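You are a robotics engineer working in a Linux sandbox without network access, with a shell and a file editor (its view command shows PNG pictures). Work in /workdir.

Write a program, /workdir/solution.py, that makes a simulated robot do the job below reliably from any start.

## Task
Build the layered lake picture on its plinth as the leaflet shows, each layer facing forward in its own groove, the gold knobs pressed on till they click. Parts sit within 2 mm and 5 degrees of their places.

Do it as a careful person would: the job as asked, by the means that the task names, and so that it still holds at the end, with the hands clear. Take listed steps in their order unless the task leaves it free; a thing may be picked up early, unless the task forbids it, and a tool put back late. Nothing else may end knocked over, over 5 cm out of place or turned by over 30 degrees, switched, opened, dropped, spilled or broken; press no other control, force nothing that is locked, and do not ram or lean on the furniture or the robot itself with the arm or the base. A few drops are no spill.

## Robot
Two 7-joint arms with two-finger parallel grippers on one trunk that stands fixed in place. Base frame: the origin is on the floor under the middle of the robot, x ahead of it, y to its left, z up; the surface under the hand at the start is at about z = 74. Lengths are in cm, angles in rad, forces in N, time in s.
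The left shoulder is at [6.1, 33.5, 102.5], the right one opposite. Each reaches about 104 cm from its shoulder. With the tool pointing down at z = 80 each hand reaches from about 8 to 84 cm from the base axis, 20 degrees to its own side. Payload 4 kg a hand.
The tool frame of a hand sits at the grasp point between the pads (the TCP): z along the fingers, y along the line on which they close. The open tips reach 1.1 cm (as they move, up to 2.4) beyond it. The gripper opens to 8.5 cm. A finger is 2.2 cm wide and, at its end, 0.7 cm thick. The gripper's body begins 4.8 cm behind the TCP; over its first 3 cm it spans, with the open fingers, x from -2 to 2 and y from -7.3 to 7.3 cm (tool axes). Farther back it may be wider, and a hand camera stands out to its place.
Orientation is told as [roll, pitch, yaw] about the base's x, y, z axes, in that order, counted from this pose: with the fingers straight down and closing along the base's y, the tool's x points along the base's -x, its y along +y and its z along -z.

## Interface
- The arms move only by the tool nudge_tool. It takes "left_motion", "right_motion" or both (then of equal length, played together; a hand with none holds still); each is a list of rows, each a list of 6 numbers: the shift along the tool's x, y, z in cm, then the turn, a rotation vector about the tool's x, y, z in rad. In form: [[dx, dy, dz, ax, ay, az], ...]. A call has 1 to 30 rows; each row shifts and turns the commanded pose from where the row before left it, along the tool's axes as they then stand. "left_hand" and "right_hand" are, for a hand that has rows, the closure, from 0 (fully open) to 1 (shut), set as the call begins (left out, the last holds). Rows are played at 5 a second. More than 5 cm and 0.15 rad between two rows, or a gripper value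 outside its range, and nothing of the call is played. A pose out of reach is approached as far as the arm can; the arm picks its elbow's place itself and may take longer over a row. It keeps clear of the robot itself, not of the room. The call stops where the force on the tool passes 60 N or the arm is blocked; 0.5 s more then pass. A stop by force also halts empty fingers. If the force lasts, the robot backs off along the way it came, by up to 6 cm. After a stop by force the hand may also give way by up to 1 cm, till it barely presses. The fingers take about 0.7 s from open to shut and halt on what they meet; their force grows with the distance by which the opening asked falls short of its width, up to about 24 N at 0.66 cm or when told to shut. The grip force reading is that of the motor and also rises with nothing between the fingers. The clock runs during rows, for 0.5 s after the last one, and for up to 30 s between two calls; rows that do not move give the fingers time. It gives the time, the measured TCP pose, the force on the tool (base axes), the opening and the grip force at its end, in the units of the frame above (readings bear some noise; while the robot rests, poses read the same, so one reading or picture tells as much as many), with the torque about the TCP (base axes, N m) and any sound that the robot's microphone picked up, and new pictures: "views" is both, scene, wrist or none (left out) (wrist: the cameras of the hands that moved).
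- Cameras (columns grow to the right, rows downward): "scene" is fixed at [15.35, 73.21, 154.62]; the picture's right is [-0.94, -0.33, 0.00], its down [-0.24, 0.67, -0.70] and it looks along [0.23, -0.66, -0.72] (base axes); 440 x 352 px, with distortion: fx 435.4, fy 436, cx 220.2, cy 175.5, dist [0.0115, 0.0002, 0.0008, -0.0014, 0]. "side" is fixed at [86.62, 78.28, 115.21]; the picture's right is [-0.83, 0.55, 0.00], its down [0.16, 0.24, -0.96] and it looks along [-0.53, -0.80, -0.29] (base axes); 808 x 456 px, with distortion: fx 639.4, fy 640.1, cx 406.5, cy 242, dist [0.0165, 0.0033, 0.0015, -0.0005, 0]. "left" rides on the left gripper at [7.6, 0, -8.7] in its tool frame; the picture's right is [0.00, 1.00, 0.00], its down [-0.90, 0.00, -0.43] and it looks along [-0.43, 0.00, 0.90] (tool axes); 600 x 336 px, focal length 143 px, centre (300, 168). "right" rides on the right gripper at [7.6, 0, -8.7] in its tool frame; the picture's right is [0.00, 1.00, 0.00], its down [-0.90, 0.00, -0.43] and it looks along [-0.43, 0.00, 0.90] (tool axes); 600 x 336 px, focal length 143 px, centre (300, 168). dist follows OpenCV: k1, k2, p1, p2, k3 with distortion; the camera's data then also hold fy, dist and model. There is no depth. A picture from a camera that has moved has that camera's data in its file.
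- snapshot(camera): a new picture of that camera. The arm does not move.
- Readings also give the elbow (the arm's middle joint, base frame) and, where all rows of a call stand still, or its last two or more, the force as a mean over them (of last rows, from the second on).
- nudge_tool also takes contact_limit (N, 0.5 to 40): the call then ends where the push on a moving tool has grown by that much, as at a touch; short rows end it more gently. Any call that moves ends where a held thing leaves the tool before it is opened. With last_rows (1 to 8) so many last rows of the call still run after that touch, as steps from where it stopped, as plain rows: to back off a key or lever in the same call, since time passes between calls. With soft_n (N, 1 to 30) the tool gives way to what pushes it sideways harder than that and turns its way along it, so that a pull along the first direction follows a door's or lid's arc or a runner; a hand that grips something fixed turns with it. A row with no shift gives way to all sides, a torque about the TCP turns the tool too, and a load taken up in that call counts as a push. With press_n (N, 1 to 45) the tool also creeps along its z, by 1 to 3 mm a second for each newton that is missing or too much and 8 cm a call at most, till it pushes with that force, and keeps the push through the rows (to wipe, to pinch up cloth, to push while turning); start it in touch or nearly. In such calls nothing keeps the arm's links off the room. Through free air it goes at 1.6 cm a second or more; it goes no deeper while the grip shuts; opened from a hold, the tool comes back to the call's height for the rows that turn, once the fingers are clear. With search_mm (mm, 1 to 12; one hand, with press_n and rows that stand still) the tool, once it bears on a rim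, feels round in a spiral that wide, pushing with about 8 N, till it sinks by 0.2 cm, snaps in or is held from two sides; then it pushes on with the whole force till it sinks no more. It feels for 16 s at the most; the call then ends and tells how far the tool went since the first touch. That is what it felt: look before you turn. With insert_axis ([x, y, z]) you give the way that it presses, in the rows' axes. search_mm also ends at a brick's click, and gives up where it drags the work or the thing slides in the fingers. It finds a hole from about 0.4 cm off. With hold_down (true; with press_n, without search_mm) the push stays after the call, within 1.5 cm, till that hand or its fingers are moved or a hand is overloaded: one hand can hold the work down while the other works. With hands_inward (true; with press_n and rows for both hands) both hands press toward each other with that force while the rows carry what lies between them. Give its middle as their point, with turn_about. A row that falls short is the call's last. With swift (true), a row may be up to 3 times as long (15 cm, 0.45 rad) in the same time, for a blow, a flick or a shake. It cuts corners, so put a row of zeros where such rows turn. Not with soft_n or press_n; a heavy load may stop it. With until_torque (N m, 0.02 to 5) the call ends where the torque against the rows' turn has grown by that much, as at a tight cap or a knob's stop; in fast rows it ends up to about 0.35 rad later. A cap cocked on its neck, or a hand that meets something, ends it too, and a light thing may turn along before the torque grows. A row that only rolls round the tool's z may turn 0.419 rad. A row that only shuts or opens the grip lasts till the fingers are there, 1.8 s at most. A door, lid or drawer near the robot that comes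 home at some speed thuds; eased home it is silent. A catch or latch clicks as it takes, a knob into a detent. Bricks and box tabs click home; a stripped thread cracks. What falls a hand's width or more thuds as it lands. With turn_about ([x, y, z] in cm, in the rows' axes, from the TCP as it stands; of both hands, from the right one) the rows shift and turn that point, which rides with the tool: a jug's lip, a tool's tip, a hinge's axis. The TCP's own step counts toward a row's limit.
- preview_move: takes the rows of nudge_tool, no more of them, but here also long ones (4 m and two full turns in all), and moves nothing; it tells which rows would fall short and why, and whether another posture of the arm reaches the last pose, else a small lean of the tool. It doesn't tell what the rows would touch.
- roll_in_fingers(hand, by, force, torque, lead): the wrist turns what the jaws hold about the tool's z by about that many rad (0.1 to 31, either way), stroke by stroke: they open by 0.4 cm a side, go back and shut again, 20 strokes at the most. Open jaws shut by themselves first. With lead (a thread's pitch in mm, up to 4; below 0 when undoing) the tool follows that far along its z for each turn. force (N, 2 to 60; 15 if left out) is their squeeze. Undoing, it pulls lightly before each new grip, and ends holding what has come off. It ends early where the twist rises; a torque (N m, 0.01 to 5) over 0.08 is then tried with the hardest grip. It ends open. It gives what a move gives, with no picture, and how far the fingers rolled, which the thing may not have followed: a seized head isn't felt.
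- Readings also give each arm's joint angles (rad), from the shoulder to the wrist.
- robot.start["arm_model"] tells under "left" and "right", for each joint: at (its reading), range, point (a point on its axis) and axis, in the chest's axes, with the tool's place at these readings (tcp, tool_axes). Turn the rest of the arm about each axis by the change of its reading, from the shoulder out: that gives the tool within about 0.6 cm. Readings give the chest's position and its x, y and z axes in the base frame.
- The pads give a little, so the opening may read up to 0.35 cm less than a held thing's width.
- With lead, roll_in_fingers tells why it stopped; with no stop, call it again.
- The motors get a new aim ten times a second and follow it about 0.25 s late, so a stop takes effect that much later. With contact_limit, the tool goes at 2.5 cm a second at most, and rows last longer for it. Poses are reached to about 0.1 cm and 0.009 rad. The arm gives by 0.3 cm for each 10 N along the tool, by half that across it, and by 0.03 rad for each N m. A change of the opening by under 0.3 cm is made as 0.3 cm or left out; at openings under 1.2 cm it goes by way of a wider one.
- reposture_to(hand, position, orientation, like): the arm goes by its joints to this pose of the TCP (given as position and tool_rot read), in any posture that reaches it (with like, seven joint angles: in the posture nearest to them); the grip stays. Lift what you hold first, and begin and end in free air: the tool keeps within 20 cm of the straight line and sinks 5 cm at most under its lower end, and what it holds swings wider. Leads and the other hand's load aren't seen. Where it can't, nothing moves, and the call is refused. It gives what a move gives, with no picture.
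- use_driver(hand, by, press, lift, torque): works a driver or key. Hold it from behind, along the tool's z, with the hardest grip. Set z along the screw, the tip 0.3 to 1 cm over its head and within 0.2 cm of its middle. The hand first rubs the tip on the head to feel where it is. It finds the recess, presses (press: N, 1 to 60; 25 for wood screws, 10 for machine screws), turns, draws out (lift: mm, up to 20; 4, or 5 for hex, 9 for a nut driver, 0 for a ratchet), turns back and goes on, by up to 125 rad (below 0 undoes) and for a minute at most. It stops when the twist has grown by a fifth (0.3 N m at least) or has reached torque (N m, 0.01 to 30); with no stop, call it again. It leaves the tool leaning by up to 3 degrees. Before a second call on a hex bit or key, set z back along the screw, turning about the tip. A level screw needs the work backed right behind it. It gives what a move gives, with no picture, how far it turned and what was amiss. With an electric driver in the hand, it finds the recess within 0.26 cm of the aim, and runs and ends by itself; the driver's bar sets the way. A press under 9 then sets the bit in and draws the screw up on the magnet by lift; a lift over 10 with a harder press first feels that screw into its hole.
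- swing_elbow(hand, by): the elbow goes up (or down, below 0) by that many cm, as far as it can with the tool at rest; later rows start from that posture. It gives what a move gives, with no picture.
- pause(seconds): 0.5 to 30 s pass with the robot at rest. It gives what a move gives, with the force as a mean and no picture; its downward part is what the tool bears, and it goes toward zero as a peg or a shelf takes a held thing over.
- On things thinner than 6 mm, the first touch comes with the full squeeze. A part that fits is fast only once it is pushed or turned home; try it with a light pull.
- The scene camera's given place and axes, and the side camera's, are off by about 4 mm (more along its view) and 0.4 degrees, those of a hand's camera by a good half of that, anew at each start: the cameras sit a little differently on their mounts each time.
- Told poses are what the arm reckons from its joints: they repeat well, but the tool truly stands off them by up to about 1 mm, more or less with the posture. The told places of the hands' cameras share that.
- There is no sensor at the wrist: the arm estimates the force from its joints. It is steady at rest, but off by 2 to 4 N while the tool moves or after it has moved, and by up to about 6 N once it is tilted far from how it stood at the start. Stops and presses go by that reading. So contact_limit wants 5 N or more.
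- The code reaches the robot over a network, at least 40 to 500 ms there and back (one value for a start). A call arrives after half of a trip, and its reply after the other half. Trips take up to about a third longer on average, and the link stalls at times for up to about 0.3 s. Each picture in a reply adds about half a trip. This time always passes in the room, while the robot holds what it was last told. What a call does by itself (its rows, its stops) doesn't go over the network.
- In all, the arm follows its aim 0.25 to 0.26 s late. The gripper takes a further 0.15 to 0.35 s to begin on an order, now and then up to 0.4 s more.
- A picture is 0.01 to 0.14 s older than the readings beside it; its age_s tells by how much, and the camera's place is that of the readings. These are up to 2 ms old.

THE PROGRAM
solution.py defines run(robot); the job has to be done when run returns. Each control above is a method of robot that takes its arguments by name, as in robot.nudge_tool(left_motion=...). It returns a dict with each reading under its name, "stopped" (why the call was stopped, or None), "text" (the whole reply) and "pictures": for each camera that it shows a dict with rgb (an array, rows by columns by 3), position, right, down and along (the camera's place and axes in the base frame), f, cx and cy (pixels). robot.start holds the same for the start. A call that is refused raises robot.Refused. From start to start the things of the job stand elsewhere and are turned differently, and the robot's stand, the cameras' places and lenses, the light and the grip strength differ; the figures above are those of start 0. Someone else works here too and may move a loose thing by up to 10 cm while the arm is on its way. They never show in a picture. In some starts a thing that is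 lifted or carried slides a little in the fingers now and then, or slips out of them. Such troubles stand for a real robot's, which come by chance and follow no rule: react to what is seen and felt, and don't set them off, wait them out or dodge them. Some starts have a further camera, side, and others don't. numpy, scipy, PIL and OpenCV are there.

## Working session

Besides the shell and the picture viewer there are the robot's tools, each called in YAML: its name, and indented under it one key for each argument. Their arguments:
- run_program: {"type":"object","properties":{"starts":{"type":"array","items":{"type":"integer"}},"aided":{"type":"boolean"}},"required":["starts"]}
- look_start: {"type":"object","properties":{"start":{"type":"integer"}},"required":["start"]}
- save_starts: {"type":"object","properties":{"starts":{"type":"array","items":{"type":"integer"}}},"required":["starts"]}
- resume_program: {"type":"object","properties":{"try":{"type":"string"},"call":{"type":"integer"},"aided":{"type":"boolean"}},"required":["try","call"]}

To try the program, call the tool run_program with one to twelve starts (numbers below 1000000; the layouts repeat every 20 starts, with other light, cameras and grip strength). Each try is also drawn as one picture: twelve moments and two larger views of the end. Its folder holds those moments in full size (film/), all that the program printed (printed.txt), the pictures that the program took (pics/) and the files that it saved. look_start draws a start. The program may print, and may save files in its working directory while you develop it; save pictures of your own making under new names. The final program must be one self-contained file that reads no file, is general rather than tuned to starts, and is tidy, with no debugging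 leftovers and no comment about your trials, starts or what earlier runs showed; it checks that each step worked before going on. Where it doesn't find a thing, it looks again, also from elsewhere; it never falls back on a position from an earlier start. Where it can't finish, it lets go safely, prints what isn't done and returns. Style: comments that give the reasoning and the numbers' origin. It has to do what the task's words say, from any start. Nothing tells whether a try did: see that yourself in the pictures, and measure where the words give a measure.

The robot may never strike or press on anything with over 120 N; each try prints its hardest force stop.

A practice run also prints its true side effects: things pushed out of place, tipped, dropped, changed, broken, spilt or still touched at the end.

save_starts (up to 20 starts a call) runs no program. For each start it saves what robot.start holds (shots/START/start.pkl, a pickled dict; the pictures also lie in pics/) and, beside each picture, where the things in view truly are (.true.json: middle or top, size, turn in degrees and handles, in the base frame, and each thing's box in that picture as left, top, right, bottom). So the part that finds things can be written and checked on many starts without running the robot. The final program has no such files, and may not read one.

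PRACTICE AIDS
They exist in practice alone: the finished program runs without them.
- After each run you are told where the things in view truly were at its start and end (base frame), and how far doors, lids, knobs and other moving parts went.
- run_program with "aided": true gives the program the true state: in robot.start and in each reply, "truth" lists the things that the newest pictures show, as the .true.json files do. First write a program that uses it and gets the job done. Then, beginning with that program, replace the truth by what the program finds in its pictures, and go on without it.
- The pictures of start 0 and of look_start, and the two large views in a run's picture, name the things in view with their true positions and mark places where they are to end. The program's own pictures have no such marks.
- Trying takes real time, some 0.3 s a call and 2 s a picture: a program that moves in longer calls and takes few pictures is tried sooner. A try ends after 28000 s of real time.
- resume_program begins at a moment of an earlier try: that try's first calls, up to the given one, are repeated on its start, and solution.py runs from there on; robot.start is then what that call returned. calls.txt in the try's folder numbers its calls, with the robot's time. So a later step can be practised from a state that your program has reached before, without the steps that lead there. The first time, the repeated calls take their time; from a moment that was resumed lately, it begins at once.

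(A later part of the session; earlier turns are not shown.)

```bash
cd /workdir; cat src/e_plan* src/g_fallen*
```

```text
# ---------------------------------------------------------------- the table from above

TABLE = 74.0                    # its height, from the robot's description
BOARD = (14.0, 12.5, 0.8)       # half sizes and thickness of the two white boards
CELL = 0.3
GRID = np.stack(np.meshgrid(np.arange(10, 85, CELL), np.arange(-66, 54, CELL), indexing="ij"), -1)


def level(z):
    return np.concatenate([GRID, np.full(GRID.shape[:2] + (1,), float(z))], -1)


def footprint(pose, half_x, half_y):
    local = (GRID - pose.p[:2]) @ pose.R[:2, :2]
    return (np.abs(local) < [half_x, half_y]).all(-1)


def near(point, radius):
    return np.linalg.norm(GRID - point[:2], axis=-1) < radius


def plan(view, image, z):
    """A picture's values as they would lie on a level plane; nan where that isn't in sight."""
    pixels = view.pixels(level(z))
    tips = view.pixels(view.tool([1.1, 0, 2.7]))[1]
    values = view.sample(pixels, np.asarray(image, np.float32))
    values[~view.inside(pixels) | (pixels[..., 1] > tips)] = np.nan
    return values


def tint(rgb):
    """Log red over green, log blue over green, log green: light only shifts the last."""
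    logs = np.log(np.asarray(rgb, np.float32) + 4)
    return np.stack([logs[..., 0] - logs[..., 1], logs[..., 2] - logs[..., 1], logs[..., 1]], -1)


def table_tint(view):
    """The table's tint: the greener of the two big pale surfaces, table and boards."""
    seen = plan(view, tint(cv2.blur(view.rgb, (3, 3))), TABLE)[GRID[..., 0] > 20]
    seen = seen[(np.abs(seen[:, :2]) < 0.3).all(1) & (seen[:, 2] > 4.2)]
    if len(seen) < 1000:
        raise Trouble("the table isn't in sight")
    return np.median(seen[seen[:, 0] < np.percentile(seen[:, 0], 15) + 0.04], 0)


class Colours:
    """What a picture's pixels are made of, judged against the table's tint."""

    def __init__(self, rgb, table):
        self.tint = tint(rgb) - table
        self.red, self.blue, self.light = np.moveaxis(self.tint, -1, 0)
        self.glare = rgb[..., 1] > 228          # only a sunlit board is this bright; it loses its tint
        self.strength = np.hypot(self.red - 0.06, self.blue + 0.02)
        self.hue = np.degrees(np.arctan2(self.blue + 0.02, self.red - 0.06))

    def dyed(self, low, high, strength):
        return (self.hue > low) & (self.hue < high) & (self.strength > strength)

    @property
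    def plain(self):                # bare table or board, in light or in shade
        return (self.strength < 0.15) & (self.light > -0.8)

    @property
    def table(self):
        return self.plain & (self.red < 0.04) & ~self.glare

    @property
    def wood(self):
        return self.dyed(-60, -25, 0.19)

    @property
    def teal(self):
        return (self.red < -0.05) & (self.light < -0.15) & (np.abs(self.blue) < 0.25)


def search(score, inner, outer, yaws=np.arange(0, 180, 3), within=None):
    """The level pose at which a shape fits a score map best, and how well (1 at most).

    inner and outer are rectangles (x, y, half x, half y). The score should be 1 in the
    inner ones and -1 in what the outer ones add to them.
    """
    score = np.nan_to_num(score).astype(np.float32)
    size = int(max(np.hypot(abs(x) + a, abs(y) + b) for x, y, a, b in outer) / CELL) + 1
    steps = np.arange(-size, size + 1) * CELL
    offsets = np.stack(np.meshgrid(steps, steps, indexing="ij"), -1)
    within = np.ones(score.shape, bool) if within is None else within
    rows, columns = np.nonzero(within)
    crop = tuple(slice(max(0, i.min() - size), i.max() + size + 1) for i in (rows, columns))
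    best = (-np.inf,)
    for yaw in np.radians(yaws):
        local = offsets @ about_z(yaw)[:2, :2]

        def cover(rectangles):
            return np.max([np.clip((r[2:] - np.abs(local - r[:2])) / CELL + 0.5, 0, 1).prod(-1)
                           for r in np.array(rectangles)], 0)

        core = cover(inner)
        rim = np.maximum(cover(outer) - core, 0)
        kernel = (core / core.sum() - rim / rim.sum()) / 2
        fit = cv2.filter2D(score[crop], -1, kernel.astype(np.float32), borderType=cv2.BORDER_CONSTANT)
        fit[~within[crop]] = -1
        at = np.unravel_index(fit.argmax(), fit.shape)
        if fit[at] > best[0]:
            best = (float(fit[at]), GRID[crop][at], yaw)
    return flat(*best[1], TABLE, best[2]), best[0]


def agreed(maps):
    """The least of several maps, each counting only where it shows something."""
    return np.fmin.reduce(maps)


def find_plinth(views, near_to=None):
    """The plinth by its wooden top; which way it faces is left open."""
    score = agreed([plan(v, v.colours.wood * 1.0 - v.colours.plain, TABLE + PLINTH[2]) for v in views])
    pose, fit = search(score, [(0, 0, *PLINTH[:2])], [(0, 0, PLINTH[0] + 1.8, PLINTH[1] + 1.8)],
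                       within=None if near_to is None else near(near_to, 14))
    return pose.raised(PLINTH[2]), fit


def find_board(views, within):
    """A white board, with its long sides' axis as x. What stands on it counts for nothing."""
    score = agreed([plan(v, v.colours.plain * 1.0 - 2 * v.colours.table, TABLE + BOARD[2]) for v in views])
    pose, fit = search(score, [(0, 0, *BOARD[:2])], [(0, 0, BOARD[0] + 1.5, BOARD[1] + 1.5)], within=within)
    return pose.raised(BOARD[2]), fit


def find_sides(views, within):
    """Sides standing in their holders: a teal top, either side of the pin, over a dark column."""
    top = TABLE + PLINTH[2] + PANEL[2]
    maps = [np.nan_to_num(plan(v, v.colours.teal, top - 0.1)) for v in views]
    maps += [plan(v, ~v.colours.plain | (v.colours.light < -0.25), top - down) for v in views for down in (4, 8)]
    score, found = 2 * agreed(maps) - 1, []
    within = within & ndimage.binary_dilation(score > 0, iterations=8)
    while within.any() and len(found) < 2:
        pose, fit = search(score, [(0, s * 1.9, PANEL[0], 1.1) for s in (-1, 1)],
                           [(0, s * 2.5, PANEL[0] + 1.2, 1.7) for s in (-1, 1)], np.arange(0, 180, 3), within)
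        if fit < 0.3:
            break
        within &= ~near(pose.p, 5)
        pose = pose.raised(PLINTH[2])
        # The grooves are on the side where the ribs' wood shows beside the teal.
        ribs = np.array([[0.8, y, PANEL[2] - 0.1] for y in np.arange(-2.8, 2.9, 0.2) if abs(y) > 1])
        ways = [pose, pose * flat(0, 0, 0, np.pi)]
        reds = [sum(v.sample(v.pixels(way(ribs)), v.colours.red).mean() for v in views) for way in ways]
        note("  side", pose.p, "%.2f" % fit, np.array(reds))
        found.append(ways[int(np.argmax(reds))])
    return found


def find_plate(views, away):
    """The top plate by its wooden frame round a plain window."""
    score = agreed([plan(v, v.colours.wood * 1.0 - v.colours.plain, TABLE + 2.0) for v in views])
    (x, y, _), (a, b) = PLATE, WINDOW
    bars = [(0, s * (y + b) / 2, x, (y - b) / 2) for s in (-1, 1)]
    bars += [(s * (x + a) / 2, 0, (x - a) / 2, y) for s in (-1, 1)]
    return search(score, bars, [(0, 0, x + 1.2, y + 1.2)], within=~away)


def find_rack(views, slots, board):
    """The rack by the top edges of the layers that still stand in these slots (-3 to 3)."""
    top = TABLE + BOARD[2] + LAYER[2]
    score = 2 * agreed([plan(v, ~v.colours.plain, top - 0.1) for v in views]) - 1
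    # The layers stand along the board's short sides, their fronts toward the robot.
    yaw = np.degrees(board.yaw + np.pi / 2) % 180 - 180
    pose, fit = search(score, [(0, RACK_PITCH * k, LAYER[0], 0.25) for k in slots],
                       [(0, RACK_PITCH * k, LAYER[0] + 1.5, 1.3) for k in slots],
                       yaw + np.arange(-6, 6.1, 1.5), near(board.p, 1.8))
    return pose.raised(BOARD[2]), fit


def layer_tint(views, pose):
    """The tint of a layer's top bar, from the views that see it from aside."""
    samples = []
    for view in views:
        eye = pose.inv(view.camera.p)
        bar = pose([[x, np.sign(eye[1]) * LAYER[1], LAYER[2] - 0.45] for x in np.arange(-6, 6.1, 0.5)])
        seen = view.shows(bar)
        if seen.sum() > 8:
            samples.append((abs(eye[1]) / eye[2], np.median(view.sample(view.pixels(bar[seen]), view.colours.tint), 0)))
    if not samples:
        raise Trouble("a layer isn't in sight")
    return max(samples, key=lambda sample: sample[0])[1]


def unlike(seen, name):
    """How far a tint is from a layer's; lightness counts less, as it depends on the shade."""
    return np.linalg.norm((seen - LAYERS[name]) * [1, 1, 0.3])


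# ---------------------------------------------------------------- fallen parts

X, Y = np.eye(3)[:2]


def border(box, margin, spacing=2.0):
    """Points round a flat box's two long axes, halfway through it and this far outside it."""
    low, high = np.array(box, float)
    thin = np.argmin(high - low)
    middle, half = (low + high) / 2, np.diag((high - low) / 2 + margin)
    a, b = np.delete(half, thin, 0)
    corners = middle + np.array([a + b, a - b, -a - b, b - a])
    return np.concatenate([np.linspace(p, q, int(np.linalg.norm(q - p) / spacing) + 1, endpoint=False)
                           for p, q in zip(corners, np.roll(corners, -1, 0))])


def grips_at(point, inward, closing, width, depth, slants):
    """Grips over an edge, as (slant, tool pose, width): the pads' leading corner passes the point by depth."""
    return [(abs(slant), Pose(point + depth * inward, np.c_[np.cross(y, inward), y, inward] @ turn([0, slant, 0]))
             * Pose([0, 0, -finger_reach(width) - 1.1 * abs(np.tan(slant))]), width)
            for y in (closing, -closing) for slant in slants]


class Big:
    """A big part. inner points lie on it and outer ones beside it, as it is seen from any side.

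    usual holds the grips, as (tool pose, width), in which it can be fitted. others(clear) gives those that
    only serve to hand it over; clear(points) tells whether the pictures show a hole at these points.
    """
    name, box, inner, outer, usual = "", None, None, None, []

    @property
    def middle(self):
        return np.mean(self.box, 0)

    def flipped(self, pose, axis):
        return pose * Pose(self.middle, turn(np.pi * axis)) * Pose(-self.middle)

    def edges(self, view, pose):
        """The outline of its box: the long edges between a face in sight and one out of sight."""
        eye, ends, edges = pose.inv(view.camera.p), np.array(self.box), []
        for k in np.flatnonzero(ends[1] - ends[0] > 2):
            i, j = (k + 1) % 3, (k + 2) % 3
            for a, b in np.ndindex(2, 2):
                out = (2 * a - 1) * np.eye(3)[i], (2 * b - 1) * np.eye(3)[j]
                if ((eye - ends[a]) @ out[0] > 0) != ((eye - ends[b]) @ out[1] > 0):
                    line = ends + np.outer([0.3, -0.3], np.eye(3)[k])
                    line[:, i], line[:, j] = ends[a, i], ends[b, j]
                    edges.append(segment(*line, out[0] + out[1], any_change, 0.15, 0.4))
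        return edges


class Side(Big):
    name, box = "side", SIDE_BOX
    # The tenon and the pin tell its foot from its top.
    inner = np.r_[border(box, -0.4), border(box, -1.8), [[0, y, -0.8] for y in (-1.4, 0, 1.4)], [[0, 0, 10.8]]]
    outer = np.array([p for p in border(box, 0.9, 1.3) if abs(p[1]) > (2.6 if p[2] < 0 else 1.0)])
    # The pads take the panel's back and the ribs, or, where the wrist can't turn so, its narrow ends.
    usual = [(hand_down([RIB / 2, 0, PANEL[2] - 3.0 + finger_reach(width)], yaw), width)
             for yaw, width in ((np.pi / 2, 1.4), (-np.pi / 2, 1.4), (0, 6.0), (np.pi, 6.0))]

    @staticmethod
    def mask(colours):
        return ndimage.binary_closing(~colours.plain | colours.teal, iterations=2)

    def faced(self, pose, views, _):
        """Of the two ways round, the one with more teal on its back."""
        def teal(way):
            back = way([[-PANEL[0], y, z] for y in (-2, -1, 0, 1, 2) for z in (2, 4, 6, 8)])
            return sum(max(unit(back.mean(0) - view.camera.p) @ way.R[:, 0], 0)
                       * (view.sample(view.pixels(back), np.float32(view.colours.teal)).mean() - 0.6)
                       for view in views if view.shows(back).all())

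        return max((pose, self.flipped(pose, UP)), key=teal)

    def others(self, _):
        grips = []
        for z in (1.5, 3.5, 5.5):
            for sign in (-1, 1):
                middle = np.array([RIB / 2, 0, z])
                grips += grips_at(middle + 0.7 * sign * X, -sign * X, Y, 6.0, 1.5, (0, -0.5, 0.5))
                grips += grips_at(middle + PANEL[1] * sign * Y, -sign * Y, X, 1.4, 2.5, (0, -0.5, 0.5))
        return grips


class Layer(Big):
    box = LAYER_BOX
    # The top bar sits deep in the pads. A lean serves where the rack is too near for the elbow.
    usual = [(hand_down([0, 0, LAYER[2] - depth], yaw, lean) * Pose([0, 0, -finger_reach(0)]), 2 * LAYER[1])
             for yaw in (0, np.pi) for lean, depth in ((0, 2.8), (0.45, 2.1))]

    def __init__(self, name, colour, hues, band):
        """colour is its tint against the table's; up to the height band it is solid."""
        self.name, self.colour, self.hues, self.band = name, colour, hues, band
        self.inner = np.r_[border(self.box, -0.4), [[x, 0, band - 0.5] for x in range(-4, 5, 2)]]
        self.outer = np.array([*border(self.box, 0.4), *([x, 0, 8] for x in range(-4, 5, 2) if band < 8)])

    def unlike(self, seen):
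        """How far a tint is from its own; lightness counts less, as it depends on the shade."""
        return np.linalg.norm((seen - self.colour) * [1, 1, 0.3])

    def mask(self, colours):
        if self.hues:
            return colours.dyed(*self.hues, 0.27)
        # Grey, and darker than what lies either side of it; a shadow is wider.
        return (colours.strength < 0.2) & (colours.light < np.minimum(ndimage.grey_closing(colours.light, 35) - 0.35, -0.3))

    def faced(self, pose, _, last):
        """A layer falls on its lower edge and topples over that, so its length keeps its way."""
        even = not 1.5 < self.band < 8          # the outline doesn't tell top from bottom
        if even and pose.R[:, 2] @ (UP + 0.05 * (pose(self.middle) - last.p) * [1, 1, 0]) < 0:
            pose = self.flipped(pose, X)
        return pose if pose.R[:, 0] @ last.R[:, 0] > 0 else self.flipped(pose, UP)

    def others(self, clear):
        """By its faces at any edge, or, with one finger through the cut-out, by a bar's two edges."""
        w, t, h = LAYER
        bar = 1.15 if self.band < 1.5 else 0.97
        rims = [(np.array([s * w, 0, z]), -s * X) for s in (-1, 1) for z in (2.5, 4, 5.5, 7.3, 8.5)]
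        rims += [(np.array([x, 0, h / 2 + s * h / 2]), -s * UP) for s in (-1, 1) for x in (-5.3, -3.8, 3.8, 5.3)]
        grips = []
        for point, inward in rims:
            grips += grips_at(point, inward, Y, 2 * t, 1.9, (0, -0.35, 0.35, -0.7, 0.7, -1.0, 1.0))
            finger = [point + (bar + a) * inward + b * np.cross(inward, Y) for a in (0.5, 1.1) for b in (-1, -0.3, 0.3, 1)]
            if self.band < 8 and clear(np.array(finger)):
                for sign in (-1, 1):
                    grips += grips_at(point + bar / 2 * inward + sign * t * Y, -sign * Y, inward, bar, 2 * t + 0.3, (0, -0.45, 0.45))
        return grips


# The leaflet's order, from the back to the front.
LAYERS = [Layer("sky layer", (0.48, -0.67, -0.4), (-90, -53), 9.6),
          Layer("mountain layer", (0.2, 0.3, -0.8), (45, 90), 4.8),
          Layer("pines layer", (0.02, -0.03, -1.2), None, 3.9),
          Layer("lake layer", (-0.42, 0.43, -0.7), (120, 153), 3.4),
          Layer("boat layer", (0.85, -0.08, -0.95), (-25, 5), 2.0),
          Layer("reeds layer", (-0.15, -0.55, -0.4), (-140, -100), 1.7),
          Layer("window mount", (-0.27, 0.04, -1.15), (153, 195), 1.1)]


class Plate(Big):
    name, box = "top plate", PLATE_BOX
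    inner = np.r_[border(box, -0.35), [[s * 6.0, y, -0.35] for s in (-1, 1) for y in (-1.5, 0, 1.5)]]
    outer = np.r_[border(box, 0.6), [[x, y, -0.35] for x in range(-4, 5, 2) for y in (-1, 1)]]
    # The pads take the long edges, and end 0.6 cm under the plate or on what it lies on.
    usual = [(hand_down([0, 0, finger_reach(2 * PLATE[1]) - PLATE[2] - under], yaw), 2 * PLATE[1])
             for under in (0.6, 0.1) for yaw in (0, np.pi)]

    @staticmethod
    def mask(colours):
        return colours.wood

    def faced(self, pose, *_):
        return pose if pose.R[2, 2] > 0 else self.flipped(pose, X)

    @staticmethod
    def others(_):
        return []


def stain(view, kind, boxes):
    """How many pixels each pixel is from the part's colour, below 0 within it; nan where these boxes are seen."""
    pixels = np.indices(view.rgb.shape[:2])[::-1].reshape(2, -1).T
    known = view.shows(view.on_level(pixels, TABLE), boxes, 0.3) & (view.rays(pixels)[:, 2] < -0.2)
    known = known.reshape(view.rgb.shape[:2])
    mask = ndimage.binary_opening(kind.mask(view.colours) & known, np.ones((2, 2)))
    blobs, _ = ndimage.label(mask)
    mask &= np.bincount(blobs.ravel())[blobs] > 40
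    return np.float32(np.where(known, ndimage.distance_transform_edt(~mask) - ndimage.distance_transform_edt(mask), np.nan))


def find_fallen(views, stains, kind, centre, radius):
    """The pose of a big part that lies anyhow, and its cost: 0 is a perfect fit, 0.35 as good as none.

    Many poses are tried, each with one axis level; the best breed, in ever finer steps.
    """
    points, count = np.float32(np.r_[kind.inner, kind.outer] - kind.middle), len(kind.inner)

    def costs(p, R, far):
        world = points @ np.float32(R).transpose(0, 2, 1) + np.float32(p)[:, None]
        total = np.maximum(TABLE - 0.7 - world[..., 2].min(1), 0)
        for view, pixels in zip(views, stains):
            away = view.sample(view.pixels(world), pixels) * np.linalg.norm(p - view.camera.p, axis=1)[:, None] / view.f
            cost = np.c_[np.clip((away[:, :count] + 0.2) / far, 0, 1), np.clip(0.3 - 1.5 * away[:, count:], 0, 0.6)]
            total = total + np.nan_to_num(cost, nan=0.35).mean(1) / len(views)
        return total

    rng, n, brood = np.random.default_rng(0), 30000, 15
    rolled = np.array([np.roll(np.eye(3), k, 0) for k in range(3)])
    R = Rotation.from_euler("ZX", rng.uniform(-np.pi, np.pi, (n, 2))).as_matrix() @ rolled[rng.integers(3, size=n)]
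    p = np.c_[centre[:2] + rng.uniform(-radius, radius, (n, 2)),
              TABLE + rng.exponential(2.0, n) - (R[:, 2] @ points[:count].T).min(1)]
    for size in 2.5 * 0.8 ** np.arange(16):
        cost = costs(p, R, max(1.5 * size, 0.6))
        best = np.repeat(np.argsort(cost)[:250], brood)
        step = size * rng.normal(size=(len(best), 6)) * rng.random((len(best), 1))
        step[::brood] = 0
        p, R = p[best] + step[:, :3], R[best] @ Rotation.from_rotvec(step[:, 3:] / 5).as_matrix()
        R[1::brood] *= [1, -1, -1]          # one of each brood is turned end over end
    return Pose(p[0], R[0]) * Pose(-kind.middle), cost.min()
```

```bash
cd /workdir; cat src/m_builder.py
```

```text
# ---------------------------------------------------------------- the job

TOP = TABLE + PLINTH[2] + PANEL[2]      # of the sides' panels, once they stand in the plinth
CLEAR = TOP + 6.5                       # TCP height at which empty fingers pass over pins and knobs
WALL = 42.0                             # a wall may stand this far to the right of the frame board's middle
SIDE_GRIPS = [(np.pi / 2, 1.4), (-np.pi / 2, 1.4), (0, 6.0), (np.pi, 6.0)]      # the tool's yaw, the width


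def camera_over(point, z, yaw):
    """The tool pose, fingers down, that puts the camera at height z over the point."""
    pose = hand_down([0, 0, 0], yaw)
    return pose.shifted([point[0], point[1], z] - pose.R @ MOUNT.p)


def refine(views, pose, edges, spread, reaches=(6, 3, 1.5), boxes=None):
    """Fit a thing's pose to the pictures; spread is its expected error along and about its axes."""
    fit = Fit(views, lambda x: [(v.camera, pose.moved(x)) for v in views], edges, np.zeros(6),
              np.maximum(spread, 1e-4), reaches, boxes)
    return pose.moved(fit.x), fit


def slid_in_pads(view, held, edges, height, shift):
    """A part that slides may also turn, about its point at this height, and move across by about shift.

    Returns its pose in the tool's frame.
    """
    pivot = Pose(held([0, 0, height]))

    def slid(x):
        return pivot.moved([x[0], 0, 0, 0, x[1], 0]) * pivot.inv * held

    fit = Fit([view], lambda x: [(view.camera, view.tool * slid(x))], edges, [0, 0], [shift, 0.1], (14, 4, 2))
    note("  slid", view.index, "%.2f %.1f" % (fit.x[0], np.degrees(fit.x[1])), fit.count, fit.sought)
    # Under 0.03 rad the picture is no surer than the grip was.
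    return slid(fit.x * [1, abs(fit.x[1]) > 0.03]) if fit.share > 0.7 else held


class Builder:
    def __init__(self, robot):
        self.right, self.left = Hand(robot, "right"), Hand(robot, "left")
        self.parked, self.calibrated = set(), set()
        self.plinth = self.board = self.rack_board = self.plate = None
        self.built = []                 # (pose, low, high) of what stands on the plinth, in its frame
        self.marks = []                 # (pose, edges) of those things that help to measure it
        self.rack = {}                  # each layer's slot in the rack
        self.rack_pose = None
        self.crowns = []                # (seat, height) of the knobs and roses in their places
        self.overview, self.emptied = None, []      # the last high picture, and spots cleared since
        self.misses = []                # tool poses at which a knob or rose could not be gripped
        self.passed_on = []             # places at which one was left to the other hand
        self.leaflet_x = None

    # ---- hands

    def park(self, hand):
        """Out to its own side, clear of the other arm and of the work."""
        if hand not in self.parked:
            shoulder = hand.chain.points[1]
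            place = [shoulder[0] + 36, shoulder[1] + np.copysign(18, shoulder[1]), TOP + 19]
            place[1] = max(place[1], hand.chain.wall + 13)          # the camera stands out by 10 cm
            hand.travel(self.easiest(hand, [hand_down(place, k * np.pi / 4) for k in range(8)]), CLEAR + 4)
            self.parked.add(hand)

    def other(self, hand):
        return self.left if hand is self.right else self.right

    def use(self, hand):
        self.park(self.other(hand))
        self.parked.discard(hand)
        if hand not in self.calibrated and self.plinth:
            self.calibrate(hand)

    @staticmethod
    def effort(hand, poses):
        """How far the last joint has to turn, and the tool to lean, to pass these poses; inf if out of reach."""
        postures = [hand.chain.posture(pose, margin=0.25) for pose in poses]
        if any(q is None for q in postures):
            return np.inf
        rolls = np.array([hand.q[6] + hand.q[2]] + [q[6] for q in postures])
        awkward = 4 * np.maximum(np.abs(rolls[1:]) - 2.2, 0).sum() + 30 * any(q[2] for q in postures)
        return np.abs(np.diff(rolls)).sum() + awkward + 100 * max(1 + pose.R[2, 2] for pose in poses)

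    def easiest(self, hand, options, poses=lambda option: [option], extra=0.0):
        efforts = np.array([self.effort(hand, poses(option)) for option in options]) + extra
        if not options or efforts.min() == np.inf:
            raise Awkward("out of the %s hand's reach" % hand.side)
        return options[int(efforts.argmin())]

    def look_down(self, hand, point, z, yaws=np.arange(8) * np.pi / 4):
        """A picture from over the point; from lower down if the arm can't hold the camera so high."""
        poses = [camera_over(point, z, yaw) for yaw in yaws]
        poses = [pose.at_height(min(pose.p[2], hand.chain.ceiling(pose) - 1)) for pose in poses]
        lowest = min(z + MOUNT.p[2], max(pose.p[2] for pose in poses)) - 3
        hand.travel(self.easiest(hand, [pose for pose in poses if pose.p[2] > max(lowest, CLEAR - 2)]), hand.safe)
        return hand.look()

    # ---- the plinth

    def boxes(self, view, load=None):
        """What hides the plinth; a load is (pose in the tool's frame, low, high)."""
        boxes = [Box(self.plinth * pose, low, high) for pose, low, high in self.built]
        return boxes + ([Box(view.tool * load[0], *load[1:])] if load else [])

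    def edges(self, view, pose):
        return plinth_edges(view, pose) + [e.placed(place) for place, more in self.marks for e in more(view, pose * place)]

    def track_plinth(self, *views, load=None):
        """Measure the plinth where it was last seen. False if it isn't there any more."""
        pose, fit = refine(views, self.plinth, self.edges, [0.5, 0.5, 0.05, 0, 0, 0.05],
                           boxes=lambda view: self.boxes(view, load))
        note("  plinth", views[-1].index, fit.x[:3], "%.2f" % np.degrees(fit.x[5]), fit.error[:2], fit.count, fit.sought)
        if fit.share < 0.55 or fit.error[:2].max() > 0.1:
            return False
        self.plinth = pose.at_height(TABLE + PLINTH[2])
        return True

    def seek_plinth(self, hand):
        """Look for the plinth from high up, then measure it from nearer."""
        for shift in ([0, 0], [-6, -8], [-6, 8]):
            view = self.look_down(hand, self.plinth.p[:2] + shift, TOP + 27)
            pose, fit = find_plinth([view], self.plinth.p)
            last = self.plinth
            self.plinth = pose * flat(0, 0, 0, np.pi * (abs(wrap(pose.yaw - last.yaw)) > np.pi / 2))
            note("  sought plinth", pose.p, fit)
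            if fit > 0.25 and self.track_plinth(view):
                return
            self.plinth = last
        raise Trouble("the plinth isn't to be seen")

    def face_plinth(self, view):
        """Settle which way the plinth faces: its dark slots lie toward the back."""
        spots = np.array([[s * SLOT[0], y, -0.2] for s in (-1, 1) for y in np.arange(1.4, 3.1, 0.2)])
        ways = [self.plinth, self.plinth * flat(0, 0, 0, np.pi)]
        self.plinth = min(ways, key=lambda way: view.sample(view.pixels(way(spots)), view.colours.light).mean())

    def calibrate(self, hand):
        """Find how the camera sits on its mount, from three turns of the hand over the plinth."""
        for _ in range(3):
            away = self.plinth.p - hand.chain.points[0]
            yaws = np.arctan2(away[1], away[0]) - np.radians([70, 180, 290])
            views = []
            for yaw in yaws[::-1 if (hand.q[6] + hand.q[2]) < 0 else 1]:
                hand.travel(camera_over(self.plinth.p, TOP + 15.5, yaw), CLEAR)
                views.append(hand.look())
                if len(views) == 1 and not self.built:
                    self.plinth, _ = find_plinth(views, self.plinth.p)
                    self.face_plinth(views[0])
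            guess = self.plinth
            # The mount is said to be off by about 3 mm and 0.3 degrees.
            fit = Fit(views, lambda x: [(v.told.moved(x[:6]), guess.moved(np.r_[x[6:9], 0, 0, x[9]])) for v in views],
                      self.edges, np.zeros(10), [0.3] * 3 + [0.005] * 3 + [1, 1, 0.02, 0.1], (7, 4, 2, 1.5), self.boxes)
            note("cal", hand.side, MOUNT.R @ fit.x[:3], np.degrees(fit.x[3:6]), fit.x[6:9], fit.count, fit.sought)
            if fit.share > 0.75:
                hand.fix = Pose().moved(fit.x[:6])
                self.plinth = guess.moved(np.r_[fit.x[6:9], 0, 0, fit.x[9]])
                self.plinth.p[2] = TABLE + PLINTH[2]
                self.calibrated.add(hand)
                return
            self.seek_plinth(hand)
        raise Trouble("the %s camera could not be calibrated" % hand.side)

    def survey(self, hand):
        """Find the plinth and the two boards from high over the middle of the table."""
        for place in ([40, -4], [48, -14], [32, 4]):
            view = self.look_down(hand, place, TOP + 35, [0, -np.pi])
            plinth, plinth_fit = find_plinth([view])
            plate, plate_fit = find_plate([view], footprint(plinth, 10, 6.4))
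            board, board_fit = find_board([view], near(plate.p, 14))
            rack, rack_fit = find_board([view], ~near(board.p, 25))
            note("survey", plinth.p, plinth_fit, plate.p, plate_fit, board.p, board_fit, rack.p, rack_fit)
            if min(plinth_fit, plate_fit) > 0.45 and min(board_fit, rack_fit) > 0.3:
                self.plinth, self.board, self.rack_board = plinth, board, rack
                self.leaflet_x = board.p[0] + 16
                self.right.chain.wall = board.p[1] - WALL
                return
        raise Trouble("the plinth and the two boards aren't all to be seen")

    def hover(self, hand, pose_for, *load):
        """Carry a part to pose_for(plinth), and look from there; follow the plinth if it has moved."""
        for _ in range(3):
            hand.travel(pose_for(self.plinth), hand.safe)
            view = hand.look()
            if self.track_plinth(view, load=load):
                return view
            self.seek_plinth(hand)
        raise Trouble("the plinth can't be measured")

    # ---- the sides

    def board_views(self, hand, board):
        """Two pictures from over a board, and the board in them."""
        for _ in range(2):
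            views = [self.look_down(hand, board.p[:2] + [6 * s, 3 * s], TOP + 27, [-np.pi / 2, np.pi / 2]) for s in (-1, 1)]
            found, fit = find_board(views, near(board.p, 14))
            note("  board", found.p, np.degrees(found.yaw), fit)
            if fit < 0.3:
                raise Trouble("a board isn't to be seen")
            moved, board = np.linalg.norm(found.p - board.p), found
            if moved < 3:
                break
        return views, board

    def take_side(self, hand, slot):
        views, self.board = self.board_views(hand, self.board)
        sides = find_sides(views, footprint(self.board, *BOARD[:2]))
        if not sides:
            raise Trouble("no side stands on the board")
        side = min(sides, key=lambda side: np.linalg.norm(side.p - self.plinth.p))
        # The pads take the panel's back and the ribs, or, where the wrist can't turn so, its narrow ends.
        grips = [hand_down([RIB / 2, 0, PANEL[2] - 3.0 + finger_reach(width)], yaw) for yaw, width in SIDE_GRIPS]
        grip = self.easiest(hand, grips, lambda grip: [side * grip, self.plinth * slot * grip], np.array([0, 0, 15, 15]))
        width = SIDE_GRIPS[grips.index(grip)][1]
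        end_on = self.easiest(hand, grips[:2], lambda look: [side * look, side * grip])
        for _ in range(3):
            hand.travel((side * end_on).raised(6), CLEAR, min(width + 2, 7.4))
            view = hand.look()
            side, fit = refine([view], side, side_edges, [0.4, 0.4, 0.05, 0.003, 0.003, 0.08])
            note("side seen", view.index, fit.x[:3], np.degrees(fit.x[3:]), fit.count, fit.sought)
            if fit.share < 0.5:
                break
            if fit.share > 0.75:
                return self.take(hand, side, grip, width)
        raise Trouble("the side isn't where it was")

    def take(self, hand, part, grip, width, frail=False):
        """Come down on a part and grip it. Returns its pose in the tool's frame."""
        goal, opening = part * grip, hand.width
        hand.travel(goal.raised(np.clip(hand.aim.p[2] - goal.p[2], 3.5, 6)), hand.aim.p[2])
        if hand.lower(goal.p[2], 0.5, 8):
            hand.move(hand.aim.raised(4))
            raise Trouble("the fingers met something on the way down")
        got = hand.pinch(width) if frail else hand.grip(0)
        note("  gripped %.2f %.0f N" % (got, hand.reply[hand.side + "_gripper_force"]))
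        if abs(got - width) > 0.08 + 0.08 * width:
            hand.grip(opening)
            hand.move(hand.aim.raised(4))
            raise Trouble("the fingers closed to %.2f cm, not %.2f" % (got, width))
        hand.origin = goal, opening
        # The pads turn and centre the part; only its place along them stays as it was seen.
        held = hand.look().tool.inv * part
        return Pose(np.array([1, 0, 1]) * held.p + [0, grip.inv.p[1], 0], grip.inv.R)

    def held_pose(self, view, held, edges, spread):
        pose, fit = refine([view], view.tool * held, edges, spread, (7, 4, 2, 1.5))
        note("  held", view.index, fit.x[:3], np.degrees(fit.x[3:]), fit.count, fit.sought)
        return view.tool.inv * pose if fit.share > 0.5 else held

    def set_side(self, hand):
        # The far one first, so that the second needn't pass over it.
        slots = [flat(sign * SLOT[0], SLOT[1], 0, np.pi * (sign > 0)) for sign in (-1, 1)]
        slot = max((slot for slot in slots if not any(np.allclose(slot.p, pose.p) for pose, *_ in self.built)),
                   key=lambda slot: np.linalg.norm((self.plinth * slot).p - self.board.p))
        held = self.take_side(hand, slot)
        hand.safe = CLEAR + 9
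        hand.move((hand.aim.raised(2.4), 0.8))
        if not any(self.plug_side(hand, slot, held) for _ in range(2)):
            raise Trouble("the side's tenon doesn't go into its slot")
        self.right_side(hand, slot, held)
        self.built.append((slot, *SIDE_BOX))
        self.marks.append((slot, top_edges))

    def plug_side(self, hand, slot, held):
        """Bring the held side's tenon into its slot. Returns whether it went in."""
        # The pads hold 3 cm of the side, so it may hang up to that much lower than it was taken.
        self.hover(hand, lambda plinth: (plinth * slot * held.inv).raised(TENON + 3.3), held, *SIDE_BOX)
        seat, height = self.plinth * slot, 3.3
        for _ in range(3):
            # A touch beside the slot tells how far it has slid.
            home = seat * held.inv
            hand.move(hand.aim.raised(0.5), home.shifted(0.5 * seat.R[:, 0]).raised(TENON + height))
            rim = hand.touch(home.p[2] + TENON - 0.6)
            slide, height = rim - home.p[2] - TENON, 0.7
            note("  rim %.2f" % slide)
            if abs(slide) < 0.25:
                break
            view = hand.look()
            held = view.tool.inv * (view.tool * held).raised(-slide)
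            held = slid_in_pads(view, held, held_side_edges, PANEL[2] - 1, 0.5)
        fed = hand.feed(home, rim, rim - TENON + 0.1, pattern(0.13, 0.35))
        hand.move(hand.aim.raised(0 if fed else 2))
        return fed

    def right_side(self, hand, slot, held):
        """Press the side home and let go. A tenon can wedge with the side leaning; then it is set upright."""
        width, grip = hand.width, held.inv
        for _ in range(3):
            hand.press(10)
            hand.let_go(min(width + 2, 7.4), 6)
            hand.move(camera_over((self.plinth * slot).p, TOP + 15, hand.aim.yaw - np.pi))
            view = hand.look()
            if not self.track_plinth(view, load=(view.tool.inv * self.plinth * slot, *SIDE_BOX)):
                self.seek_plinth(hand)
            seat = self.plinth * slot
            _, fit = refine([view], seat, top_edges, [0.3, 0.6, 0.1, 0, 0, 0.01], (10, 5, 2, 1.5))
            note("  side top", view.index, fit.x[:3], fit.count, fit.sought)
            if fit.share < 0.4:
                raise Lost("the side doesn't stand in its slot")
            if abs(fit.x[1]) < 0.25:            # the ribs' bevels take up 0.3 cm
                return
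            self.take(hand, seat * Pose([0, 0, 0.1], turn([-fit.x[1] / PANEL[2], 0, 0])), grip, width)
            hand.origin = None
            hand.check(hand.play(hand.line((seat * grip).raised(0.1), 0.15)))
        raise GiveUp("a side sticks aslant in its slot")

    # ---- the layers

    def read_rack(self, hand, names):
        """Find the rack, and by their colours which of these layers stands in which slot."""
        views, self.rack_board = self.board_views(hand, self.rack_board)
        slots = [self.rack[name] for name in names] if self.rack else list(range(-3, 4))
        self.rack_pose, fit = find_rack(views, slots, self.rack_board)
        tints = [layer_tint(views, self.rack_pose * Pose([0, RACK_PITCH * k, 0])) for k in slots]
        costs = np.array([[unlike(seen, name) for seen in tints] for name in names])
        _, chosen = linear_sum_assignment(costs)
        note("rack", self.rack_pose.p, np.degrees(self.rack_pose.yaw), fit, chosen, costs[np.arange(len(names)), chosen])
        if fit < 0.3:
            raise Trouble("the layers aren't to be seen in their rack")
        self.rack = {name: slots[k] for name, k in zip(names, chosen)}

    def take_layer(self, hand, name, groove):
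        names = list(LAYERS)
        if self.rack_pose is None:
            self.read_rack(hand, names[names.index(name):])
        stand = Pose([0, RACK_PITCH * self.rack[name], 0])
        layer = self.rack_pose * stand
        # The top bar sits deep in the pads. A lean serves where the rack is too near for the elbow.
        grips = [hand_down([0, 0, LAYER[2] - depth], yaw, lean) * Pose([0, 0, -finger_reach(0)])
                 for yaw in (0, np.pi) for lean, depth in ((0, 2.8), (0.45, 2.1))]
        grip = self.easiest(hand, grips, lambda grip: [layer * grip, self.plinth * groove * grip])
        for _ in range(3):
            over = camera_over(layer.p, layer.p[2] + LAYER[2] + 15.5, (layer * grip).yaw - np.pi)
            hand.travel(over * Pose([0.3, 0, 0]), hand.aim.p[2] if _ else CLEAR, 1.7)
            view = hand.look()
            layer, fit = refine([view], layer, layer_edges, [0.6, 0.4, 0.3, 0.003, 0.002, 0.04], (7, 7, 3, 1.5))
            layer = flat(*layer.p[:2], TABLE + BOARD[2], layer.yaw)
            note(name, view.index, fit.x[:3], np.degrees(fit.x[3:]), fit.error[:2], fit.count, fit.sought)
            if fit.share < 0.5:
                break
            if fit.share > 0.8 and fit.error[0] < 0.06:
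                self.rack_pose = layer * stand.inv
                return self.take(hand, layer, grip, 2 * LAYER[1])
        self.rack_pose = None
        raise Trouble("the %s layer isn't where it was" % name)

    def set_layer(self, hand, name):
        groove = Pose([0, SLOT[1] + GROOVE_PITCH * (3 - list(LAYERS).index(name)), 0])
        held = self.take_layer(hand, name, groove)
        hand.safe = CLEAR + 8.5
        hand.move((hand.aim.raised(1.6), 0.8))
        # Where it lands on a side or jams, it is measured again and tried a little further along or across.
        for shift in [(0, 0), (0, 0), (0.13, 0), (-0.13, 0), (0, 0.15), (0, -0.15), (0.26, 0), (-0.26, 0),
                      (0.15, 0.2), (-0.15, -0.2), (0.15, -0.2), (-0.15, 0.2)]:
            # From behind the plinth, the lower corner shows against the table and the frame is in sight.
            view = self.hover(hand, lambda plinth: plinth * Pose([0, 7.5, PANEL[2] + 3.5]) * held.inv, held, *LAYER_BOX)
            held = slid_in_pads(view, held, layer_corner, LAYER[2] - 0.5, 0.001)
            if self.slide_in(hand, self.plinth * groove * Pose([*shift, 0]), held):
                break
            hand.safe = hand.aim.p[2]
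        else:
            raise Trouble("the %s layer doesn't slide in" % name)
        self.seat_layer(hand, self.plinth * groove, name)
        self.built.append((groove, *LAYER_BOX))
        hand.move(hand.aim.raised(4))
        self.track_plinth(hand.look())

    @staticmethod
    def slide_in(hand, seat, held):
        """Lower a layer into its grooves. Where something is in its way, draw it out again and return False."""
        home = seat * held.inv
        # The fingers are thicker than the gap to the last layer, so they stop just over its top.
        tips = home([[-1.1, 0, finger_reach(0)], [1.1, 0, finger_reach(0)]])[:, 2].min()
        hand.move(home.raised(PANEL[2] + 3.5))
        if hand.lower(home.p[2] + PANEL[2] - 0.6, 0.3, 6) or hand.lower(home.p[2] + TOP + 0.1 - tips, 0.5, 8):
            note("  blocked", hand.pose.p - home.p, hand.reply[hand.side + "_moment"])
            hand.move((home.at_height(max(hand.pose.p[2], home.p[2] + PANEL[2]) + 0.5), 1.5), home.raised(PANEL[2] + 3.5))
            return False
        return True

    @staticmethod
    def seat_layer(hand, seat, name):
        """Let the layer run down its last 3 cm. If the shutting fingers still meet it, they push it down."""
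        hand.play([hand.aim] * 2, 1.3)
        hand.origin, hand.safe = None, CLEAR
        if hand.grip(0) < 0.12:
            return
        tool = hand_down(hand.aim.p, hand.aim.yaw - np.pi)
        hand.move(hand.aim.raised(4), tool.raised(4), opening=1.3)
        for _ in range(3):                      # it wedges like a drawer, so the higher end has to give first
            ends = [seat([x, 0, LAYER[2]]) for x in (-4.5, 4.5)]
            heights = []
            for end in ends:
                heights.append(hand.feel(tool, end, -0.1, 3.8))
                hand.move(hand.aim.at_height(tool.p[2] + 4))
            note("  ends", heights)
            if max(heights) < 0.25:
                return
            hand.feel(tool, ends[int(np.argmax(heights))], -0.1, 3.8)
            hand.press(15)
            hand.move(hand.aim.at_height(tool.p[2] + 4))
        raise GiveUp("the %s layer sticks in its grooves" % name)

    # ---- the top plate

    def set_plate(self, hand):
        seat = Pose([0, SLOT[1], PANEL[2] + PLATE[2]])
        view = self.look_down(hand, self.board.p, TOP + 24)
        plate, fit = find_plate([view], footprint(self.plinth, 10, 6.4))
        if fit < 0.45:
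            raise Trouble("the top plate isn't to be seen")
        plate = plate.at_height(TABLE + 2.3)
        # The pads take the long edges, and end 0.6 cm under the plate. It fits either way round.
        grips = [hand_down([0, 0, finger_reach(2 * PLATE[1]) - PLATE[2] - 0.6], yaw) for yaw in (0, np.pi)]
        ways = [(grip, seat * flat(0, 0, 0, yaw)) for grip in grips for yaw in (0, np.pi)]
        grip, seat = self.easiest(hand, ways, lambda way: [plate * way[0], self.plinth * way[1] * way[0]])
        hand.travel(plate * grip * Pose([-MOUNT.p[0] + 1, 0, -10]), CLEAR, 6.9)
        view = hand.look()
        plate, fit = refine([view], plate, plate_edges, [0.5, 0.5, 0.3, 0, 0, 0.05])
        note("plate", view.index, plate.p, fit.x[:3], np.degrees(fit.x[3:]), fit.count, fit.sought)
        if fit.share < 0.6:
            raise Trouble("the top plate isn't where it was")
        held = self.take(hand, plate, grip, 2 * PLATE[1])
        hand.safe = CLEAR + 1
        hand.move((hand.aim.raised(1.6), 0.8))
        # The plate would hide the frame, so the camera looks from behind and from in front of its middle.
        def aside(y):
            return Pose([-(seat * held.inv)(MOUNT.p)[0], y, PIN + 4]) * seat * held.inv

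        first = self.hover(hand, lambda plinth: plinth * aside(7.5), held, *PLATE_BOX)
        hand.move(self.plinth * aside(-7))
        view = hand.look()
        self.track_plinth(first, view, load=(held, *PLATE_BOX))
        held = self.held_pose(view, held, held_plate_edges, [0.2, 0.1, 0.5, 0.01, 0.04, 0.01])
        home = self.plinth * seat * held.inv
        hand.move(home.raised(PIN + 4), home.raised(PIN + 0.5))
        hand.lower(home.p[2] - 0.3, 0.3)
        note("  plate depth", hand.pose.p - home.p)
        if hand.pose.p[2] > home.p[2] + 0.5:
            hand.press(12, 2, search_mm=3)
        hand.press(10)
        note("  plate depth", hand.pose.p - home.p)
        if hand.pose.p[2] > home.p[2] + 0.4:
            raise Trouble("the top plate didn't go down over the pins")
        hand.let_go(6.9, 6)
        self.built.append((seat, *PLATE_BOX))
        self.marks = [(seat, fitted_plate_edges)]
        self.track_plinth(hand.look())
```

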